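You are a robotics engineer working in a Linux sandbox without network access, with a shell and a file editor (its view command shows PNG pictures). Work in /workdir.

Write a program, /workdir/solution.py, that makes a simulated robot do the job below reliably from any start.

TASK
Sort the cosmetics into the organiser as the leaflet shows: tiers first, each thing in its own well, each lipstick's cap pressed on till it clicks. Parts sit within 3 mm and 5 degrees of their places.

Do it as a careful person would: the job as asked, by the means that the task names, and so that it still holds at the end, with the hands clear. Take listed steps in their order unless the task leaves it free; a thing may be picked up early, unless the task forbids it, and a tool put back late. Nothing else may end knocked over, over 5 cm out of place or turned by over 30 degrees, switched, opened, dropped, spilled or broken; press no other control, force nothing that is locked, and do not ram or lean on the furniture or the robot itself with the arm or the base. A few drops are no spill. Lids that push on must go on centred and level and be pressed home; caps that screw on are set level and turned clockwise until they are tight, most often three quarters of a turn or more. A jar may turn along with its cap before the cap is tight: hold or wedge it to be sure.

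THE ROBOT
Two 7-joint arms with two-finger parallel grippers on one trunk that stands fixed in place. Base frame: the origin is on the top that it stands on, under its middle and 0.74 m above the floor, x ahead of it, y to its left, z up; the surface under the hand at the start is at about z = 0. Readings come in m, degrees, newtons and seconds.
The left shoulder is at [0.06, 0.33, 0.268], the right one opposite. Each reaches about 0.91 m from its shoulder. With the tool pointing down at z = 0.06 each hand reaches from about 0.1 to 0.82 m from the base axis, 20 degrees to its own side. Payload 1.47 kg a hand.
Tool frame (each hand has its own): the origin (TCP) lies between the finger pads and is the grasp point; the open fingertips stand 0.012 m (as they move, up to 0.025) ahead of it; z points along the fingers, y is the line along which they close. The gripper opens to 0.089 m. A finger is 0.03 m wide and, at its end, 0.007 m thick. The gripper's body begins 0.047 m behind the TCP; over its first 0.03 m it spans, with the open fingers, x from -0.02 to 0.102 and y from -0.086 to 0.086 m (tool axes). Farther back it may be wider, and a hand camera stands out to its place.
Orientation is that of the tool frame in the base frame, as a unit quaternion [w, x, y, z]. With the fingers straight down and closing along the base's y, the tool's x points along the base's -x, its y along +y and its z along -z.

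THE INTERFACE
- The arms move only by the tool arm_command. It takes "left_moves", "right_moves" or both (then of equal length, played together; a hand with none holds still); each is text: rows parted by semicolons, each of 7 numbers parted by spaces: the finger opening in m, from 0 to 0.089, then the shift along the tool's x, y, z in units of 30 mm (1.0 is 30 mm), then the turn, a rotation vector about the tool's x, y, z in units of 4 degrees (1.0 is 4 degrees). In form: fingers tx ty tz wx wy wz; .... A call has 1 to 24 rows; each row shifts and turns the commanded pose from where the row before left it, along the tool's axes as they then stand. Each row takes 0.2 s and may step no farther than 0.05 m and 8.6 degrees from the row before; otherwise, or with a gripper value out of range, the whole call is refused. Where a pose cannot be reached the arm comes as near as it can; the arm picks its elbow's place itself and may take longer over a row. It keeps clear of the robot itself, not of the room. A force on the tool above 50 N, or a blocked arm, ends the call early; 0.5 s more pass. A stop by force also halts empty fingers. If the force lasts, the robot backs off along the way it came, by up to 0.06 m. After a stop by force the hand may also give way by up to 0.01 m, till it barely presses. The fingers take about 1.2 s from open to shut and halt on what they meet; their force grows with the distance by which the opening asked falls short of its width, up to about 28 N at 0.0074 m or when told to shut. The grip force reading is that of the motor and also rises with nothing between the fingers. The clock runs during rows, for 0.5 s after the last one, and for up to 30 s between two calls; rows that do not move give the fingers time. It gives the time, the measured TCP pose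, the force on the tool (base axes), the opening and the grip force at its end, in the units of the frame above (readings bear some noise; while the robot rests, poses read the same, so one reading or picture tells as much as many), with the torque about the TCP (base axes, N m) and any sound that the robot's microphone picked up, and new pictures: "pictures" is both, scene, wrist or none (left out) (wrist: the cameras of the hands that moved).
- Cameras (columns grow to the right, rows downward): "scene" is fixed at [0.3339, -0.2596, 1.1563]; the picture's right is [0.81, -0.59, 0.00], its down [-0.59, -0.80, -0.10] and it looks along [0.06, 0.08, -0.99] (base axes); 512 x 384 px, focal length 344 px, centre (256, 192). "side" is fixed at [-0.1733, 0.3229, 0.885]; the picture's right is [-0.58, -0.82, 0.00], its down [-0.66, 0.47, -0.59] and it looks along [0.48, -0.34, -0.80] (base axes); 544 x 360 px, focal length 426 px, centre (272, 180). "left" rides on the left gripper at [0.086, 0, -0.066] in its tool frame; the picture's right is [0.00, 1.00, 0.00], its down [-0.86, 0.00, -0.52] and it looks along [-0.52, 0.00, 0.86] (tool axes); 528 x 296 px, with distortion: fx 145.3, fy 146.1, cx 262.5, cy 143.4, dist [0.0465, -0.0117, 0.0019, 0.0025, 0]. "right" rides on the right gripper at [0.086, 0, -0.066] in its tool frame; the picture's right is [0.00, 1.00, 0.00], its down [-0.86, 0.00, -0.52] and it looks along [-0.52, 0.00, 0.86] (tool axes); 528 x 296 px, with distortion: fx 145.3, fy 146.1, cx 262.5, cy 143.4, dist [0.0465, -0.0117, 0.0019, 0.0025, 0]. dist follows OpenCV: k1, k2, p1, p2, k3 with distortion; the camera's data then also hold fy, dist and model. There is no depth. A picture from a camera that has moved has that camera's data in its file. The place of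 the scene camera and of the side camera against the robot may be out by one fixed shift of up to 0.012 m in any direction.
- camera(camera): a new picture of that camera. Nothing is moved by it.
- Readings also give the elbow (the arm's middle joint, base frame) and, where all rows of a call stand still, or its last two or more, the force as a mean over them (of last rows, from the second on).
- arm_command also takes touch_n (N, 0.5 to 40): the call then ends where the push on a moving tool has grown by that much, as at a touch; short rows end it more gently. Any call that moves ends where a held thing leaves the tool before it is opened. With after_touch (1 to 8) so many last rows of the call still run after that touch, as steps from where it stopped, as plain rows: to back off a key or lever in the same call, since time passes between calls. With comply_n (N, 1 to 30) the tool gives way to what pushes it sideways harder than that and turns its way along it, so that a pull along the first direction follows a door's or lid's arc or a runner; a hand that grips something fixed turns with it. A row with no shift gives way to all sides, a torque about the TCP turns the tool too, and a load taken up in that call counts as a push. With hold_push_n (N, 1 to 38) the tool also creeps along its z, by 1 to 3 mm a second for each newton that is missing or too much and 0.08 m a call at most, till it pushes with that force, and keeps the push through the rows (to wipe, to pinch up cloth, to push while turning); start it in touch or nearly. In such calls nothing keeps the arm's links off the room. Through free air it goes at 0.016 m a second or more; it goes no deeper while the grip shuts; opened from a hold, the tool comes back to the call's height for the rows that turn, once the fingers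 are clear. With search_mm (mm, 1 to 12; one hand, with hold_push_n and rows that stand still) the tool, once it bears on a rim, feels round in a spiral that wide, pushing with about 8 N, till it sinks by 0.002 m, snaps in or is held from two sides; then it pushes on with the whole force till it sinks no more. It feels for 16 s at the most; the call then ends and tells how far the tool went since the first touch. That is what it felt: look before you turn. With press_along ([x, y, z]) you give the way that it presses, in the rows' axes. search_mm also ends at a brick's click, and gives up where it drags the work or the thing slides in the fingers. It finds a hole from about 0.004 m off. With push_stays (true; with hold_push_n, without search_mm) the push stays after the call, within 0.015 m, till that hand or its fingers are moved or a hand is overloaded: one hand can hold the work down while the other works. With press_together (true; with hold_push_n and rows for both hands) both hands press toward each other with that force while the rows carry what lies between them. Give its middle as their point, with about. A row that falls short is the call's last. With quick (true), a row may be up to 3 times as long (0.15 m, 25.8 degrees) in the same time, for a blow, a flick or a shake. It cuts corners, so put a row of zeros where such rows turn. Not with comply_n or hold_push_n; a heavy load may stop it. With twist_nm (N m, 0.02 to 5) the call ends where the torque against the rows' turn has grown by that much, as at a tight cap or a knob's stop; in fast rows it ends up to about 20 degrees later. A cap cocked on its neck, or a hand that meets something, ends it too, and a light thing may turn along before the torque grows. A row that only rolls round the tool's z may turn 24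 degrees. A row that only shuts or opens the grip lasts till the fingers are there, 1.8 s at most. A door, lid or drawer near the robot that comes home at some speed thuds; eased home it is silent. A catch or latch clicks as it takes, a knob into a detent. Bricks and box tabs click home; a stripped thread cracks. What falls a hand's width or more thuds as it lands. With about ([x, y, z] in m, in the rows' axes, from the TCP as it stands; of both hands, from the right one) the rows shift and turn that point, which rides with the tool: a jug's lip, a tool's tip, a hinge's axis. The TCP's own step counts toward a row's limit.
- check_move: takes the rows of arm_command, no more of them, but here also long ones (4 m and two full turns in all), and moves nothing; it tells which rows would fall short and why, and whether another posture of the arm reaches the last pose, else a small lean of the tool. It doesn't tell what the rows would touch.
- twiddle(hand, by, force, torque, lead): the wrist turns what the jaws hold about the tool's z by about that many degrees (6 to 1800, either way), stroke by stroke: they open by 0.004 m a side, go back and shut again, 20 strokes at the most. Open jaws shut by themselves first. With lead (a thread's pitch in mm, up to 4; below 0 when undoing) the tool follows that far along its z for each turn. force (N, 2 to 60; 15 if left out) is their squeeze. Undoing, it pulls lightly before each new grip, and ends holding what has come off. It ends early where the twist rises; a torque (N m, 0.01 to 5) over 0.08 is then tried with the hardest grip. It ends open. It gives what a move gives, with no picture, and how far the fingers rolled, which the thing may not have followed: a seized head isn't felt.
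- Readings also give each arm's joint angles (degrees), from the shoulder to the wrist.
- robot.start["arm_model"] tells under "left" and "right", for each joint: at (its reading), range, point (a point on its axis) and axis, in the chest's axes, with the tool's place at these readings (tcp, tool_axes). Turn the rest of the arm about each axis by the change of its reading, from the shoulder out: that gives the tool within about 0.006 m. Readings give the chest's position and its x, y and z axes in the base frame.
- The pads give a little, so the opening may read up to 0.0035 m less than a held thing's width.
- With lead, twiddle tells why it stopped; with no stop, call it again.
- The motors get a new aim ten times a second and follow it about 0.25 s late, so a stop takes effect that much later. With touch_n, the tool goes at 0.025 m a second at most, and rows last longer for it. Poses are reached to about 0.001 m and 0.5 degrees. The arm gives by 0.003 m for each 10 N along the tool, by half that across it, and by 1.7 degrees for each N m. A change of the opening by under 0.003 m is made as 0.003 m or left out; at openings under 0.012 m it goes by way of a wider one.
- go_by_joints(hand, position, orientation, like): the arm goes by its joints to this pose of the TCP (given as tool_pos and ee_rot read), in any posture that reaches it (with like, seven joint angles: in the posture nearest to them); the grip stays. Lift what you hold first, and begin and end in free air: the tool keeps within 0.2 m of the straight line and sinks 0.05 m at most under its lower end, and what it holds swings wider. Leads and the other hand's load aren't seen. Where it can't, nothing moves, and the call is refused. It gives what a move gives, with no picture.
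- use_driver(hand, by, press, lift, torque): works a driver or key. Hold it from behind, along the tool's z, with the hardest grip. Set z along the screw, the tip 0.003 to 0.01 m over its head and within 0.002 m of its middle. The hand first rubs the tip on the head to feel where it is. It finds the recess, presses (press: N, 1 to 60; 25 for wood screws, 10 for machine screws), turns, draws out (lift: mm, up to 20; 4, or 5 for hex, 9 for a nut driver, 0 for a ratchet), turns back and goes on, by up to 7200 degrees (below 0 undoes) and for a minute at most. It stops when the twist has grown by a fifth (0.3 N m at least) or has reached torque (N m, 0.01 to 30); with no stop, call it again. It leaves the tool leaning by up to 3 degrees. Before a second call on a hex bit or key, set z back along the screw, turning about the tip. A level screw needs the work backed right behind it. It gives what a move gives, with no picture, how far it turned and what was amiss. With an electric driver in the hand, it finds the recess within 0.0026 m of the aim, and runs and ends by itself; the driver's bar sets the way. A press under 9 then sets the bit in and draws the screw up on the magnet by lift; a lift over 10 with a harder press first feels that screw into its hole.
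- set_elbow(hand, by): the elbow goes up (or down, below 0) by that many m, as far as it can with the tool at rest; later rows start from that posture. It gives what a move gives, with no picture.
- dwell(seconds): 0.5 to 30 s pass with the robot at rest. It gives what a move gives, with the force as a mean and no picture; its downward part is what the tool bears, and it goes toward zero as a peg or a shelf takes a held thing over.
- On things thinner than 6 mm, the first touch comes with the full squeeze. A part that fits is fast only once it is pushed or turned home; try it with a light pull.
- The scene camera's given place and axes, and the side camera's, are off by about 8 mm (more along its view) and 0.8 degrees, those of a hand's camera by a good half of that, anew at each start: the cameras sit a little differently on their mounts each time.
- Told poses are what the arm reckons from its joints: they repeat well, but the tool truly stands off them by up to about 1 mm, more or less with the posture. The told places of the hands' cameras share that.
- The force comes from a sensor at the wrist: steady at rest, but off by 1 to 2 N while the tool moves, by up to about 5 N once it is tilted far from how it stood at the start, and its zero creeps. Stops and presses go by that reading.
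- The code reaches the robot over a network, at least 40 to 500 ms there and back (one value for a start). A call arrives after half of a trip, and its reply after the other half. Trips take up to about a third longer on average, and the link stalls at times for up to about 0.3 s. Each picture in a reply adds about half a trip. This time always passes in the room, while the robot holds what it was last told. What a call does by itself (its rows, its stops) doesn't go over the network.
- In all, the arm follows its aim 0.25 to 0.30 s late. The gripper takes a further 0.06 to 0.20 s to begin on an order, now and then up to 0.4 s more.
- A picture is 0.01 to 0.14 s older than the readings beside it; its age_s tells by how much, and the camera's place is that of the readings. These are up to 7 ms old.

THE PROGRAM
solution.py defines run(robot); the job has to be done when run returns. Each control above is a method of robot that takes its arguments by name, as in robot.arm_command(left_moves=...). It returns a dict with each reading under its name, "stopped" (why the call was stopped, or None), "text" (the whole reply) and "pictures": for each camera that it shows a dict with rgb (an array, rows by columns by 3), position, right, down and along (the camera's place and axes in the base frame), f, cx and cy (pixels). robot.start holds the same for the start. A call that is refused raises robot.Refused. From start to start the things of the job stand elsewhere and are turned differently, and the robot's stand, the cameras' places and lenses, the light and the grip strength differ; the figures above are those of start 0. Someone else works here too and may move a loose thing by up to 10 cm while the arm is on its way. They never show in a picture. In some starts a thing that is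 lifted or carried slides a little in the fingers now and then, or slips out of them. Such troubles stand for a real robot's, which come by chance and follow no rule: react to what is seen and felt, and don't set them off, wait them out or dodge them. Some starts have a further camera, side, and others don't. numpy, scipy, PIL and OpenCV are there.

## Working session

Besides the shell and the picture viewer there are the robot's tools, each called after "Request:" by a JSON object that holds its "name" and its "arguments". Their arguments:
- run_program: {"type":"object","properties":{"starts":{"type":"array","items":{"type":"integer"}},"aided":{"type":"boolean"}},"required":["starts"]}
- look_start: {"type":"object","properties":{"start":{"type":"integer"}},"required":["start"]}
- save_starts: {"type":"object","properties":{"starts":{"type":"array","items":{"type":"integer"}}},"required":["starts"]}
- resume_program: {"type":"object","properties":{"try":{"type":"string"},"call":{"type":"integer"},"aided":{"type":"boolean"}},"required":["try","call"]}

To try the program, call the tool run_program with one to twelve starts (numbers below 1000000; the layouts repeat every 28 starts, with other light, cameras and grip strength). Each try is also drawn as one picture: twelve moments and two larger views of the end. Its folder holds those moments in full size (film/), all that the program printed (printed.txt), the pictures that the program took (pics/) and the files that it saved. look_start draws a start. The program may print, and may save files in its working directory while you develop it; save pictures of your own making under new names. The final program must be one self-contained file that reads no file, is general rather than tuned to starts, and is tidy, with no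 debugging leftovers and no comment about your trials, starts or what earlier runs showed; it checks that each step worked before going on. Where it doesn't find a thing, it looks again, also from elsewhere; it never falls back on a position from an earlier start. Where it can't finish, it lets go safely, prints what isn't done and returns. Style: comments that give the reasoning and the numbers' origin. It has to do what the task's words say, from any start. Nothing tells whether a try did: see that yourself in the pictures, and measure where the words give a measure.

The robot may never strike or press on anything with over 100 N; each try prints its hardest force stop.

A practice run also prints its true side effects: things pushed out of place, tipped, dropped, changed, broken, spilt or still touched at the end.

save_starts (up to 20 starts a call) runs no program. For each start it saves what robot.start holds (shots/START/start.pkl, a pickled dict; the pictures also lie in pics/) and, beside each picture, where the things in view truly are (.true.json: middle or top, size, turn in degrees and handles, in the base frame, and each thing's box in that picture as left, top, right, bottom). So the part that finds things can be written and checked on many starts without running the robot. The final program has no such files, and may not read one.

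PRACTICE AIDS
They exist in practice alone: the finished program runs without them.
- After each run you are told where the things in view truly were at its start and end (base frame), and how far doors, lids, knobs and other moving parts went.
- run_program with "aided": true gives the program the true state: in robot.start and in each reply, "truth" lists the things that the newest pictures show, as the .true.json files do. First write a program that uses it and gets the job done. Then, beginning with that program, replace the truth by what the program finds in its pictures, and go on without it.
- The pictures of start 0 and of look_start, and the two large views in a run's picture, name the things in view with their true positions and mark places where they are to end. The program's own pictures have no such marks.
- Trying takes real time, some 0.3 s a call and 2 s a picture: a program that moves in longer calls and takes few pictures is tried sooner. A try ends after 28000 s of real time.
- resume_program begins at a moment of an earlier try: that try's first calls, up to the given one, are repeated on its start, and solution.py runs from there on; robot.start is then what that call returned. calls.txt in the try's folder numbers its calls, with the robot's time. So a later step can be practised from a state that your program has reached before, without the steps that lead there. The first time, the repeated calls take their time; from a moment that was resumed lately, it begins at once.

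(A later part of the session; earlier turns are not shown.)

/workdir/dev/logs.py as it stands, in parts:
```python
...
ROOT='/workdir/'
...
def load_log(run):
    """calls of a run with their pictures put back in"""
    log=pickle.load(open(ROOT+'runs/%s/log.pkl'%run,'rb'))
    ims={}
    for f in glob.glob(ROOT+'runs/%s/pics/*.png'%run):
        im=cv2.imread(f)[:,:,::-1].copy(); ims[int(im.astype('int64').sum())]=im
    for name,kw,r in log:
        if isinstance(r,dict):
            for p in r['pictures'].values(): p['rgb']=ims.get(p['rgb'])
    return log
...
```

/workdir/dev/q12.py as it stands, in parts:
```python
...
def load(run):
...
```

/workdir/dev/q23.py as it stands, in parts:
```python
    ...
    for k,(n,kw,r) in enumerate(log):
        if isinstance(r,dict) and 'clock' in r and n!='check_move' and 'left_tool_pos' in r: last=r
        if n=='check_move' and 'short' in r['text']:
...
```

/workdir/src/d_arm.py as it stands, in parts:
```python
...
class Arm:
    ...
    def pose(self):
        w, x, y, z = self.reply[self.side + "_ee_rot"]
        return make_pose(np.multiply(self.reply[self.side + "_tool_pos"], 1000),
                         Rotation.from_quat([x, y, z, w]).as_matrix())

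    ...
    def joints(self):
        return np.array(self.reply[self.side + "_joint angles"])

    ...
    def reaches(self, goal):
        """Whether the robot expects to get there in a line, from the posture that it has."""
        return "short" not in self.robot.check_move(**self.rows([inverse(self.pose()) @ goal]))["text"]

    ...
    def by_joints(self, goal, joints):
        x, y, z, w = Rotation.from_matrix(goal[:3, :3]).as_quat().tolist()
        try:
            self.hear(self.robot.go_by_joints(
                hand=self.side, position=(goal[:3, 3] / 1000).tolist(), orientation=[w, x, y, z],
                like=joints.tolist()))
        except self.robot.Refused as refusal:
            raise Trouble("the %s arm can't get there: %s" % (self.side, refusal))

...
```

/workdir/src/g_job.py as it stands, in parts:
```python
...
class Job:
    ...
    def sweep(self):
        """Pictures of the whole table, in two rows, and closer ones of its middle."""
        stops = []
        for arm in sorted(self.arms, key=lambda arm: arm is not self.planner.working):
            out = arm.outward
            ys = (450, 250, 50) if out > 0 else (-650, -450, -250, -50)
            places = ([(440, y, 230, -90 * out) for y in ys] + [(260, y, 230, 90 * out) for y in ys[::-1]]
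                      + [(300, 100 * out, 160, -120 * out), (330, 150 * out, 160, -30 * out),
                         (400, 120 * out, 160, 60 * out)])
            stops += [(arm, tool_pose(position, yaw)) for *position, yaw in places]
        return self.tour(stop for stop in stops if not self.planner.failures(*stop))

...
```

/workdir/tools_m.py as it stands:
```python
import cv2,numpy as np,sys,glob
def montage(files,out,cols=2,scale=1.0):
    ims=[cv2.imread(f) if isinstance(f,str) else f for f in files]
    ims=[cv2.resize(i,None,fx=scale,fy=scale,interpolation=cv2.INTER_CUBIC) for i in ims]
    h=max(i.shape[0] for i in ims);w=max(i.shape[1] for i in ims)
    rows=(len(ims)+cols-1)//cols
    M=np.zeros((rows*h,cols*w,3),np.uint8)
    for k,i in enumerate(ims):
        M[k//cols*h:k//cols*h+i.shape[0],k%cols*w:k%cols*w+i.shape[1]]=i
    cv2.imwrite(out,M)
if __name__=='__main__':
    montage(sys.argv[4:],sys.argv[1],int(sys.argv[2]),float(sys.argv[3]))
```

```bash
cd /workdir; for r in 36 39 42 51 30 34 49 32; do echo "== $r"; grep "TROUBLE\|FIXED" runs/021_start$r/notes.txt | cut -c1-60 | sed 's/TROUBLE the //' | awk '{k=$1;$1="";if($0==p){n++}else{if(p!="")printf "%s%s x%d;",k0,p,n;p=$0;n=1;k0=k}}END{printf "%s%s x%d\n",k0,p,n}'; grep REVIEW runs/021_start$r/notes.txt | head -1; echo "elbow $(grep -c ELBOW runs/021_start$r/notes.txt) joints $(grep -c 'BY JO' runs/021_start$r/notes.txt) push $(grep -c PUSH runs/021_start$r/notes.txt) snaps $(grep -c 'heard.*snap' runs/021_start$r/notes.txt)"; done
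```

```text
== 36
99 low tier isn't where it was x1;332 left arm met something on its way x2;368 red cap isn't where it was x1;394 left arm met something on its way x1;676 left arm can't get there: it found no way th x9;1074 right arm can't get there: it found no way x24;1228 right arm met something on its way x5
1512 REVIEW 3 [.89 1.03 1.07 .75 .78 1.10 .96 1.12 .77 .87 1.16 .78 .68 1.16 .00 .32 .26 .96 .95 .84]
elbow 51 joints 45 push 2 snaps 3
== 39
83 left arm met something on its way x3;109 left arm can't get there: it found no way th x3;205 fingers can't get at the low tier x6;367 purple cap isn't where it was x1;634 right arm can't get there: it found no way t x3;785 left arm can't get there: it found no way th x30
1005 REVIEW 3 [.91 1.08 .71 .66 1.07 .94 1.12 .77 .82 .72]
elbow 43 joints 40 push 2 snaps 0
== 42
107 left arm can't get there: it found no way th x1;112 low tier was put down where it was x1;279 red cap has shifted x1;797 glitter doesn't sit in its place x1;997 red cap doesn't go into its place x1
1180 REVIEW 3 [.91 1.00 .96 .62 .67 1.08 .87 1.10 .70 .80 1.06 .64 .69 1.04 .00 .49 .09 .92 1.02 .86]
elbow 21 joints 14 push 11 snaps 3
== 51
130 middle tier has slipped out of the fingers x1;276 red cap has slipped out of the fingers x1
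1309 REVIEW 3 [1.06 1.09 1.04 .73 .69 1.06 .91 1.11 .77 .77 .98 .69 .77 1.02 .23 .76 .10 .89 .84]
elbow 30 joints 22 push 2 snaps 3
== 30
150 hand met something over the high tier x1;332 right arm can't get there: it found no way t x2;414 pink cap has slipped out of the fingers x1;559 purple cap has slipped out of the fingers x1;747 tube isn't where it was x1;851 right arm can't get there: it found no way t x24;1003 right arm can't get there: it found no way x9;1284 glitter has slipped out of the fingers x1;1481 left arm can't get there: it found no way t x20;1605 purple lipstick has slipped out of the fing x1
1972 REVIEW 3 [.92 1.01 1.03 .69 .68 1.09 .93 1.14 .72 .88 1.15 .75 .69 1.12 .00 .29 .12 .91 1.05 .87]
elbow 83 joints 73 push 7 snaps 3
== 34
374 purple cap has slipped out of the fingers x1;704 middle tier isn't where it was x1;798 right arm can't get there: it found no way t x9;854 glitter has slipped out of the fingers x1;1063 right arm can't get there: it found no way x3;1307 pink cap has slipped out of the fingers x1
1503 REVIEW 3 [1.05 1.05 1.02 .74 .74 1.09 .93 1.16 .73 .88 1.15 .74 1.13 .29 .20 .09 .98 1.03 .92]
elbow 47 joints 35 push 3 snaps 3
== 49
126 middle tier has slipped out of the fingers x1
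1087 REVIEW 3 [.96 1.05 1.05 .72 .72 1.09 .91 1.13 .76 .88 1.12 .75 .75 1.11 .32 .36 .28 .94 .96 .89]
elbow 12 joints 7 push 6 snaps 3
== 32
920 left arm can't get there: it found no way th x2;1070 pink cap isn't where it was x1
1209 REVIEW 3 [.75 .93 .91 .60 .60 1.03 .90 1.09 .65 .86 1.07 .64 .60 1.08 .00 .19 .01 .91 1.05 .86]
elbow 25 joints 18 push 8 snaps 3
```

```bash
cd /workdir; for r in 49 32; do echo "== $r"; grep -B1 -A1 "ELBOW" runs/021_start$r/notes.txt | grep "travel\|ELBOW\|BY J" | sed 's/room.*gap/gap/; s/\.[0-9]*//g' | cut -c1-150 | head -42; done
```

```text
== 49
49 travel right [440 -50 230] 90 gap [1 ] dq 95 
49 ELBOW [-58 -8 92 116 9 64 119] [36  - 116 - 63 126]
51 BY JOINTS [-58 -8 91 116 9 63 119] [36  - 116 - 63 126]
66 travel right [260 -650 230] -90 gap [1 ] dq 83 
66 ELBOW [25 -54 -63 131 -46 84 -108] [-58 -17 - 135 - 63 -148]
71 travel right [300 -100 160] -240 gap [1 ] dq 58 
223 travel left [534 75 146] 9 gap [ ] dq 80 
223 ELBOW [-33 50 80 104 -52 73 -109] [28 17  108  54 -142]
387 travel right [341 -646 319] -120 gap [1 ] dq 108 
387 ELBOW [-131 80 109 101 -21 95 -74] [-72 11 1 97 40 109 -132]
435 travel right [420 -183 159] 43 gap [ ] dq 148 
435 ELBOW [-102 -61 108 88 20 114 131] [45 35 -20 89 -5 110 160]
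437 BY JOINTS [-142 -34 170 89 -8 110 164] [45 35 -20 89 -5 110 160]
659 travel right [292 145 199] -137 gap [1 ] dq 120 
659 ELBOW [-55 -32 107 104 33 69 -1] [64 12 - 106 - 61 21]
661 BY JOINTS [-111 -12 175 106 1 61 20] [64 12 - 106 - 61 21]
760 travel left [227 148 198] -2 gap [1 ] dq 139 
760 ELBOW [-82 62 139 157 -35 80 -99] [47 -45  159  66 -135]
762 BY JOINTS [-120 46 169 159 -9 67 -126] [47 -45  159  66 -135]
1119 travel right [440 -50 230] 90 gap [ ] dq 99 
1119 ELBOW [-62 -39 82 114 40 76 96] [36  - 116 - 63 126]
1121 BY JOINTS [-57 -12 89 116 13 64 116] [36  - 116 - 63 126]
1136 travel right [260 -650 230] -90 gap [1 ] dq 83 
1136 ELBOW [25 -55 -63 130 -47 85 -107] [-58 -17 - 135 - 63 -148]
1141 travel right [300 -100 186] -240 gap [4 ] dq 53 
1170 travel left [440 50 230] -90 gap [1 ] dq 95 
1170 ELBOW [-58 -17 88 115 19 66 111] [36   116  63 126]
1172 BY JOINTS [-57 -12 89 116 13 64 116] [36   116  63 126]
1254 travel right [440 -50 230] 90 gap [ ] dq 95 
1254 ELBOW [-59 -15 89 115 16 65 114] [36  - 116 - 63 126]
1256 BY JOINTS [-59 -9 92 116 10 64 118] [36  - 116 - 63 126]
1271 travel right [260 -650 230] -90 gap [ ] dq 87 
1271 ELBOW [29 -62 -63 130 -51 90 -104] [-58 -17 - 135 - 63 -148]
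1276 travel right [300 -100 186] -240 gap [2 ] dq 61 
== 32
49 travel right [440 -50 230] 90 gap [1 ] dq 95 
49 ELBOW [-59 -10 91 116 12 64 117] [36  - 116 - 63 126]
51 BY JOINTS [-80 -1 116 116 1 63 125] [36  - 116 - 63 126]
255 travel right [448 -495 199] 61 gap [1 ] dq 207 
255 ELBOW [29 50 -44 84 162 -77 -63] [2 11 -1 118 -45 87 138]
257 BY JOINTS [9 42 -11 87 141 -84 -46] [2 11 -1 118 -45 87 138]
446 travel right [365 -620 319] 30 gap [1 ] dq 111 
446 ELBOW [38 85 -111 102 25 95 70] [-19 10 - 100 -41 107 131]
616 travel right [554 33 188] 74 gap [ ] dq 134 
616 ELBOW [-97 -63 95 78 62 91 111] [36 29 - 82 - 67 142]
618 BY JOINTS [-122 -32 152 83 16 68 132] [36 29 - 82 - 67 142]
916 travel left [276 -260 219] 89 gap [ ] dq 144 
916 ELBOW [-74 -46 120 71 39 82 -40] [69 32 - 73 - 74 -20]
918 BY JOINTS [-106 -32 174 73 3 73 -22] [69 32 - 73 - 74 -20]
922 travel left [379 -29 219] -240 gap [1 ] dq 134 
922 ELBOW [-85 -3 133 116 2 62 -13] [48 2  115 - 62 -11]
924 BY JOINTS [-86 -4 133 115 3 62 -13] [48 2  115 - 62 -11]
936 travel left [380 -30 199] 30 gap [ ] dq 147 
936 ELBOW [-98 -4 146 117 2 58 -104] [48 4  117 - 58 -102]
938 BY JOINTS [-98 -4 146 117 3 58 -104] [48 4  117 - 58 -102]
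954 travel left [276 -261 220] - gap [1 ] dq 159 
954 ELBOW [-89 -36 148 72 18 76 -120] [69 32  73  74 -110]
956 BY JOINTS [-99 -33 163 72 10 75 -116] [69 32  73  74 -110]
961 travel left [380 -29 220] -90 gap [ ] dq 103 
961 ELBOW [-54 -39 86 112 40 75 108] [48 2  115 - 62 139]
963 BY JOINTS [-59 -11 104 114 12 63 129] [48 2  115 - 62 139]
1246 travel right [440 -50 230] 90 gap [ ] dq 96 
1246 ELBOW [-59 -22 87 115 23 68 108] [36  - 116 - 63 126]
1248 BY JOINTS [-59 -10 91 116 12 64 117] [36  - 116 - 63 126]
1263 travel right [260 -650 230] -90 gap [1 ] dq 83 
1263 ELBOW [25 -54 -63 130 -46 84 -108] [-58 -17 - 135 - 63 -148]
1268 travel right [300 -100 186] -240 gap [2 ] dq 68 
1298 travel left [440 50 230] -90 gap [ ] dq 96 
1298 ELBOW [-59 -15 90 115 16 66 113] [36   116 - 63 126]
1300 BY JOINTS [-57 -9 90 116 9 64 119] [36   116 - 63 126]
1394 travel left [200 780 350] -100 gap [1 ] dq 85 
1394 ELBOW [12 -11 -77 98 -11 83 16] [-72 -1  98 - 82 7]
1396 BY JOINTS [14 -10 -80 97 -10 84 15] [-72 -1  98 - 82 7]
1412 travel right [440 -50 230] 90 gap [1 ] dq 82 
1412 ELBOW [-44 4 82 116 -5 63 130] [36  - 116 - 63 126]
1414 BY JOINTS [-45 3 82 116 -4 63 130] [36  - 116 - 63 126]
1430 travel right [260 -650 230] -90 gap [ ] dq 81 
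```

```bash
cd /workdir/dev; cat > q28.py <<'E'
from logs import *
import collections
seen=collections.Counter();n_=0
for run in sys.argv[1:]:
    log=pickle.load(open(ROOT+'runs/%s/log.pkl'%run,'rb'));last=log[0][2]
    for k,(n,kw,r) in enumerate(log):
        if n=='go_by_joints':
            s=kw['hand'];q0=np.array(last[s+'_joint angles']);like=np.array(kw['like']);d=np.linalg.norm(np.subtract(kw['position'],last[s+'_tool_pos']))*1000
            q1=None if isinstance(r,str) else np.array(r[s+'_joint angles'])
            key=tuple((np.r_[q0[:3],like[:3]]/25).round())
            seen[key]+=1
            if seen[key]==1 and like[0]!=-145:
                f=lambda q:' '.join('%d'%v for v in q.round()[[0,1,2,4,6]])
                print(run[9:],k,s[0],'d%.0f'%d,'from',f(q0),'| like',f(like),'| got',f(q1)+' t%.0f'%(r['clock']-last['clock']) if q1 is not None else 'REFUSED')
        if isinstance(r,dict) and 'left_tool_pos' in r and n!='check_move': last=r
E
python3 q28.py 021_start49 021_start32 021_start36 | head -50
```

```text
49 39 r d1 from -147 43 107 -41 38 | like -73 -1 0 0 7 | got -83 -1 10 0 7 t3
49 53 r d1 from -50 -12 80 12 117 | like 36 0 0 0 126 | got 27 -1 9 0 126 t3
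49 439 r d1 from -133 -32 158 -6 158 | like 46 35 -20 -5 160 | got 49 32 -25 -6 158 t5
49 663 r d0 from -103 -11 166 3 19 | like 64 13 0 0 21 | got 61 11 3 -1 22 t4
49 764 l d1 from -110 50 163 -13 -120 | like 47 -46 0 0 -135 | got 48 -47 -1 0 -134 t4
49 1174 l d1 from -51 -13 81 13 116 | like 36 0 0 0 126 | got 27 -1 9 0 126 t3
32 53 r d1 from -78 3 115 -3 128 | like 36 0 0 0 126 | got 4 -2 32 0 126 t3
32 259 r d1 from 9 38 -11 139 -51 | like 2 12 -1 -45 138 | got 3 7 -2 -45 133 t8
32 620 r d1 from -122 -31 149 16 133 | like 36 30 0 0 142 | got 36 29 0 0 142 t4
32 920 l d1 from -99 -34 163 10 -25 | like 70 33 0 0 -20 | got REFUSED
32 926 l d0 from -84 -1 132 1 -12 | like 48 3 0 0 -12 | got -117 -1 165 0 -12 t4
32 940 l d1 from -96 -2 144 1 -102 | like 48 4 0 0 -102 | got -128 -1 176 0 -102 t4
32 958 l d1 from -93 -36 151 17 -119 | like 70 33 0 0 -110 | got REFUSED
32 965 l d1 from -55 -5 101 5 134 | like 48 3 0 0 139 | got 43 1 6 0 139 t3
32 1398 l d1 from 27 -9 -93 -8 14 | like -73 -1 0 0 7 | got -47 1 -26 0 7 t3
36 676 l d1 from -69 -18 127 14 41 | like 66 12 0 0 51 | got REFUSED
36 732 l d1 from -124 1 114 -1 5 | like -11 1 0 0 4 | got -124 2 114 -2 5 t3
36 748 l d0 from -131 19 150 -10 105 | like 17 -12 0 0 96 | got 15 -16 2 0 96 t4
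36 1074 r d1 from -83 41 157 -15 -98 | like 66 -36 0 0 -114 | got REFUSED
36 1082 r d1 from -167 -18 128 14 -10 | like -30 13 0 0 0 | got REFUSED
36 1088 r d1 from -158 -22 118 21 -44 | like -30 14 0 0 -30 | got REFUSED
36 1153 r d0 from -159 27 118 -24 -121 | like -52 -9 0 0 -142 | got REFUSED
36 1187 r d1 from -163 24 121 -22 87 | like -52 -9 0 0 69 | got REFUSED
36 1217 r d7 from -175 50 130 -36 174 | like -65 -26 0 0 145 | got REFUSED
36 1328 r d1 from -77 -24 150 13 -128 | like 80 24 0 0 -120 | got 78 22 3 -1 -119 t4
36 1442 l d1 from -4 -15 74 15 78 | like 75 -1 0 0 90 | got 70 -3 5 0 90 t3
36 1706 l d1 from 41 -14 -99 -15 18 | like -73 0 0 0 7 | got -66 3 -7 0 7 t3
```

```bash
cd /workdir; grep -B3 "met something on" runs/021_start39/notes.txt | cut -c1-200 | head -9;  grep -B2 "met something on" runs/021_start36/notes.txt | cut -c1-200 | head -20; cd dev; python3 - <<'E'
from logs import *
for run,ks in (('021_start39',range(79,84)),('021_start36',list(range(329,333))+[393,394,1227,1228])):
    log=pickle.load(open(ROOT+'runs/%s/log.pkl'%run,'rb'))
    for k in ks:
        n,kw,r=log[k]
        if isinstance(r,dict) and n!='check_move':
            s='left' if 'left_moves' in kw or kw.get('hand')=='left' else 'right'
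            print(run[9:],k,n[:6],s[0],np.round(np.multiply(r[s+'_tool_pos'],1000)),np.round(r[s+'_joint angles']),np.round(np.multiply(r[s+'_elbow'],1000)),(r['stopped'] or '')[:150])
E
```

```text
74 PLAN home low tier left 4.8 [.00 -.00 37.3] -1.00 -180 -.00
77 travel right [200 -780 350] -260 room 29.9 1 gap [1.35 .56] dq 51.6 
83 travel left [271 -302 235] -180 room 5.6 3 gap [784 54.2] dq 112 stopped in row 5 (left hand): the force on the tool passed its limit at 55 N (the readings are from after the stop); the commanded p
83 TROUBLE the left arm met something on its way
84 PLAN home low tier left 5.6 [-.00 .00 37.3] -1.00 .00 -.00
86 travel left [271 -302 235] .17 room 36.1 3 gap [789 133] dq 155 stopped in row 4 (left hand): the force on the tool passed its limit at 64 N (the readings are from after the stop); the commanded po
86 TROUBLE the left arm met something on its way
87 PLAN home low tier left 5.9 [30.0 -.00 37.3] -1.00 -180 -.00
89 travel left [301 -302 195] -180 room 28.4 2 gap [711 49.9] dq 95.6 stopped in row 8 (left hand): the force on the tool passed its limit at 50 N (the readings are from after the stop); the commanded
330 PLAN over red cap left [530 420 .00] 1.00
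332 travel left [560 75.7 319] 89.5 room 21.5 5 gap [118 127] dq 173 stopped in row 14 (left hand): the force on the tool passed its limit at 59 N (the readings are from after the stop); the commanded
332 TROUBLE the left arm met something on its way
--
358 PLAN over red cap left [530 420 .00] 1.00
360 travel left [530 402 319] -89.6 room 21.7 5 gap [152 102] dq 125 stopped in row 19 (left hand): the force on the tool passed its limit at 54 N (the readings are from after the stop); the commanded
360 TROUBLE the left arm met something on its way
--
391 PLAN over red cap left [530 420 .00] 1.00
394 travel left [518 474 319] -87.4 room 21.4 5 gap [178 87.7] dq 98.7 stopped in row 22 (left hand): the force on the tool passed its limit at 62 N (the readings are from after the stop); the command
394 TROUBLE the left arm met something on its way
--
1224 TROUBLE the right arm can't get there: it found no way there; nothing moved
1228 travel right [560 60.1 299] -150 room .00 3 gap [235 6.2] dq 70.1 stopped in row 10 (right hand): the force on the tool passed its limit at 51 N (the readings are from after the stop); the comman
1228 TROUBLE the right arm met something on its way
1231 travel right [560 60.1 299] -120 room 30.9 3 gap [242 28.0] dq 67.0 stopped in row 3 (right hand): the force on the tool passed its limit at 93 N (the readings are from after the stop); the comma
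1231 TROUBLE the right arm met something on its way
1233 travel right [200 -630 219] -.00 room 44.9 1 gap [566 170] dq 109 stopped in row 6 (right hand): the force on the tool passed its limit at 71 N (the readings are from after the stop); the command
1233 TROUBLE the right arm met something on its way
1236 travel right [560 60.0 299] -180 room 43.3 3 gap [344 12.3] dq 73.7 stopped in row 3 (right hand): the force on the tool passed its limit at 64 N (the readings are from after the stop); the comma
39 79 go_by_ r [ 201. -780.  351.] [-148.   44.  108.   96.  -42.   97.   39.] [ -75. -473.  491.] 
39 80 go_by_ l [198. 780. 350.] [-84.  -1.  11.  98.   0.  83.   7.] [ 75. 373. 562.] 
39 81 arm_co l [198. 780. 430.] [-82.   2.  10.  81.  -0.  97.   8.] [ 77. 392. 559.] 
39 82 arm_co l [600. 448. 349.] [-40.  18.  35.  78. -10.  87.  42.] [180. 392. 533.] 
39 83 arm_co l [614. 394. 342.] [-41.  14.  39.  85.  -7.  78.  52.] [166. 377. 542.] stopped in row 5 (left hand): the force on the tool passed its limit at 55 N (the readings are from after the stop); the commanded pose is now the mea
36 329 arm_co l [559.  60. 159.] [ 13.  23.  18.  99.  -8.  59. 124.] [213. 278. 518.] 
36 330 arm_co l [559.  60. 159.] [ 13.  23.  18.  99.  -8.  59. 124.] [213. 278. 518.] 
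36 331 arm_co l [559.  60. 319.] [ 15.  19.  18.  78.  -6.  84. 122.] [195. 278. 528.] 
36 332 arm_co l [620. 176. 307.] [  5.   8.  17. 101. -22.  58.  67.] [147. 307. 552.] stopped in row 14 (left hand): the force on the tool passed its limit at 59 N (the readings are from after the stop); the commanded pose is now the me
36 393 arm_co l [517. 440. 318.] [ -12.   -2.   -1.  104.   -0.   77. -102.] [101. 340. 563.] 
36 394 arm_co l [636. 341. 314.] [ -5.  -5.   5. 124. -16.  24.  16.] [ 89. 328. 564.] stopped in row 22 (left hand): the force on the tool passed its limit at 62 N (the readings are from after the stop); the commanded pose is now the me
36 1227 arm_co r [ 572. -358.  322.] [-68.  20.  77.  93. -20.  82. -31.] [ 149. -415.  539.] 
36 1228 arm_co r [ 607. -170.  312.] [-32.  30.  66.  82. -27.  83.  -3.] [ 225. -377.  511.] stopped in row 10 (right hand): the force on the tool passed its limit at 51 N (the readings are from after the stop); the commanded pose is now the m
```

```bash
cd /workdir; wc -l src/*; cat src/d_arm.py
```

```text
    89 src/a_geometry.py
    61 src/b1_paints.py
   156 src/b2_shapes.py
    84 src/b3_things.py
    37 src/b4_hand.py
   364 src/c_vision.py
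   205 src/d_arm.py
   215 src/e_scene.py
   246 src/f_plan.py
   594 src/g_job.py
  2051 total
# ---------------------------------------------------------------------------------------------
# Arms
# ---------------------------------------------------------------------------------------------

ROW_SHIFT, ROW_TURN, ROWS_PER_CALL = 30.0, 4.0, 24    # the units and the limit of arm_command
MOST_TURN = 7.5                                        # a row may turn by 8.6
SPARE = np.array([15, 8, 15, 4, 15, 8, 15])            # kept free at the ends of each joint's range
SWIFT, EASY, FEEL, CREEP = 30, 12, 4, 1.5              # row lengths; a row takes 0.2 s
PARKED = np.array([-145, 45, 107, 95, -43, 99, 40.0])  # the upper arm leans back and outward
WRIST = shift(z=-250)
TOUCH = 5.0                                            # the force reads 2 N off while moving


class Arm:
    """One arm: its kinematics, its camera's calibration and what its hand holds."""

    def __init__(self, robot, side):
        self.robot, self.side = robot, side
        self.outward = 1 if side == "left" else -1
        self.reply = robot.start
        model = robot.start["arm_model"][side]
        chest = make_pose(np.multiply(robot.start["chest position"], 1000),
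                          np.transpose(robot.start["chest axes"]))
        self.zero, self.limits = np.array(model["at"]), np.array(model["range"])
        self.pivots = transform(chest, np.multiply(model["point"], 1000))
        self.axes = unit(np.array(model["axis"]) @ chest[:3, :3].T)
        self.tool = chest @ make_pose(np.multiply(model["tcp"], 1000),
                                      np.transpose(model["tool_axes"]))
        self.shoulder = self.pivots[0]
        self.opening = WIDEST
        self.mount, self.tint = CAMERA, np.ones(3)    # the camera's pose on the tool, its gains
        self.doubt = 9                                # pixels by which the mount may be out
        self.held, self.grip = None, None    # the body in the hand and its pose in the tool frame
        self.held_width = None
        self.clicks = 0                      # how many snaps the microphone has heard

    def pose(self):
        w, x, y, z = self.reply[self.side + "_ee_rot"]
        return make_pose(np.multiply(self.reply[self.side + "_tool_pos"], 1000),
                         Rotation.from_quat([x, y, z, w]).as_matrix())

    def width(self):
        return 1000 * self.reply[self.side + "_gripper_width"]

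    def joints(self):
        return np.array(self.reply[self.side + "_joint angles"])

    def forward(self, joints):
        """The tool's pose, and each joint's pivot and axis, at these joint angles."""
        pose, pivots, axes = np.eye(4), [], []
        for pivot, axis, angle in zip(self.pivots, self.axes, joints - self.zero):
            pivots.append(transform(pose, pivot))
            axes.append(pose[:3, :3] @ axis)
            pose = pose @ shift(*pivot) @ turn(*(axis * angle)) @ shift(*-pivot)
        return pose @ self.tool, np.array(pivots), np.array(axes)

    def azimuth(self, pose):
        return heading((pose @ WRIST)[:3, 3] - self.shoulder)

    def posture(self, goal):
        """Joint angles for a tool pose, or None where it is out of reach.

        The elbow is kept high, clear of all that stands on the table. It swings out only as far
        as it takes to keep the last joint off the end of its range.
        """
        joints = np.array([self.azimuth(goal) * self.axes[0, 2], -10, 0, 130, 0, 60, 0.0])
        pose, _, axes = self.forward(joints)
        roll = wrap(heading((inverse(pose) @ goal)[:3, 0]) * (axes[6] @ pose[:3, 2]))
        joints[6] = np.clip(roll, -160, 160)
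        for _ in range(30):
            pose, pivots, axes = self.forward(joints)
            miss = np.r_[goal[:3, 3] - pose[:3, 3], 5 * rotation_vector(goal @ inverse(pose))]
            slopes = np.r_[np.radians(np.cross(axes, pose[:3, 3] - pivots)).T, 5 * axes.T]
            excess = joints - np.clip(joints, self.limits[:, 0] + SPARE, self.limits[:, 1] - SPARE)
            pull = np.array([0, 0, 0.004, 0, 0.002, 0, 0]) + 0.05 * (excess != 0)
            away = np.where(excess != 0, excess, joints)
            step = np.linalg.lstsq(np.r_[slopes, np.diag(pull), 0.003 * np.eye(7)],
                                   np.r_[miss, -pull * away, np.zeros(7)], rcond=None)[0]
            joints = np.clip(joints + step * min(1, 20 / (abs(step).max() + 1e-9)),
                             self.limits[:, 0] + 3, self.limits[:, 1] - 3)
            if abs(step).max() < 0.3:
                break
        distance, angle = gap(self.forward(joints)[0], goal)
        bent = joints[3] > 50 and joints[5] > 15      # a straight elbow or wrist loses its way
        return joints if distance < 0.5 and angle < 0.2 and bent else None

    @staticmethod
    def line(start, goal, step):
        """Poses along a straight line, a row apart; the start is left out."""
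        way, spin = goal[:3, 3] - start[:3, 3], rotation_vector(inverse(start) @ goal)
        count = int(max(np.linalg.norm(way) / step, np.linalg.norm(spin) / MOST_TURN)) + 1
        return [shift(*way * part) @ start @ turn(*spin * part)
                for part in np.arange(1, count + 1) / count]

    def arc(self, start, goal, joints, step):
        """Poses that swing the wrist round the shoulder, rolled as the last joint allows."""
        def polar(pose):
            lean = np.degrees(np.arcsin((turn(z=-tool_yaw(pose)) @ pose)[0, 2]))
            return np.array([np.linalg.norm((pose @ WRIST)[:2, 3] - self.shoulder[:2]),
                             self.azimuth(pose), pose[2, 3], tool_yaw(pose), lean])

        first, change = polar(start), polar(goal) - polar(start)
        roll = (joints[6] - self.joints()[6]) * (self.axes[6] @ self.tool[:3, 2])
        change[3] = change[1] - roll + wrap(change[3] - change[1] + roll)
        sweep = np.radians(change[1]) * (first[0] + max(change[0], 0))
        swing = 250 * np.radians(abs(change[4]) + abs(change[3]) * max(
            abs(np.sin(np.radians([first[4], first[4] + change[4]])))))
        count = int(max((np.linalg.norm([change[0], sweep, change[2]]) + swing) / step,
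                        np.hypot(change[3], change[4]) / MOST_TURN)) + 1
        poses = []
        for part in np.arange(1, count) / count:
            radius, azimuth, z, yaw, lean = first + part * change
            pose = tool_pose((0, 0, z), yaw, lean)
            x, y = self.shoulder[:2] + radius * turn(z=azimuth)[:2, 0] - (pose @ WRIST)[:2, 3]
            poses.append(shift(x, y) @ pose)
        return poses + self.line(poses[-1] if poses else start, goal, step)

    def rows(self, steps):
        return {self.side + "_moves": ";".join(" ".join("%.5f" % value for value in (
            self.opening / 1000, *step[:3, 3] / ROW_SHIFT, *rotation_vector(step) / ROW_TURN))
            for step in steps)}

    def reaches(self, goal):
        """Whether the robot expects to get there in a line, from the posture that it has."""
        return "short" not in self.robot.check_move(**self.rows([inverse(self.pose()) @ goal]))["text"]

    def send(self, steps, **options):
        """One call, of steps in the tool's own frame. Returns why it was stopped, or None."""
        self.hear(self.robot.arm_command(**self.rows(steps), **options))
        return self.reply["stopped"]

    def hear(self, reply):
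        self.reply = reply
        self.clicks += any(word in str(reply.get("heard")) for word in ("snap", "click"))
        if self.held:
            body = self.held
            body.pose = self.pose() @ self.grip
            if "left the tool" in str(reply["stopped"]) or self.width() < 0.4 * self.held_width:
                self.held = None
                self.fingers(self.held_width + 6)      # it may have landed between them
                raise Lost("the %s has slipped out of the fingers" % body.name, body)

    def follow(self, poses, **options):
        """Steps are reckoned from the measured pose, which takes out the arm's slack."""
        for first in range(0, len(poses), ROWS_PER_CALL):
            part = [self.pose()] + poses[first:first + ROWS_PER_CALL]
            distance, angle = gap(*part[:2])
            if distance > 49 or angle > 8.5:
                return "it fell short"
            if self.send([inverse(a) @ b for a, b in zip(part, part[1:])], **options):
                return self.reply["stopped"]
        return None

    def move(self, goal, step, **options):
        return self.follow(self.line(self.pose(), goal, step), **options)

    def feel(self, goal, step=FEEL):
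        """Moves gently. Tells whether the hand met something on the way."""
        return bool(self.move(goal, step, touch_n=TOUCH))

    def lift(self, height):
        self.move(shift(z=height) @ self.pose(), EASY)

    def raise_elbow(self):
        try:
            self.hear(self.robot.set_elbow(hand=self.side, by=0.3))
        except self.robot.Refused as refusal:
            print("the %s elbow stays where it is: %s" % (self.side, refusal))

    def by_joints(self, goal, joints):
        x, y, z, w = Rotation.from_matrix(goal[:3, :3]).as_quat().tolist()
        try:
            self.hear(self.robot.go_by_joints(
                hand=self.side, position=(goal[:3, 3] / 1000).tolist(), orientation=[w, x, y, z],
                like=joints.tolist()))
        except self.robot.Refused as refusal:
            raise Trouble("the %s arm can't get there: %s" % (self.side, refusal))

    def change_posture(self, joints):
        """Swings the elbow, the tool at rest. That only makes room, so a refusal is let pass."""
        try:
            if joints is not None:
                self.by_joints(self.pose(), joints)
        except Trouble as trouble:
            print(trouble)

    def align(self, goal):
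        for _ in range(3):
            distance, angle = gap(self.pose(), goal)
            if distance < 0.3 and angle < 0.17 or self.feel(goal):
                break

    def stay(self, rows, **options):
        return self.send([np.eye(4)] * rows, **options)

    def fingers(self, opening):
        """A row that only works the grip lasts till the fingers are there."""
        if abs(min(opening, WIDEST) - self.opening) > 0.5:
            self.opening = min(opening, WIDEST)
            self.stay(3)

    def look(self):
        self.stay(1, pictures="wrist")
        return View(self)
```

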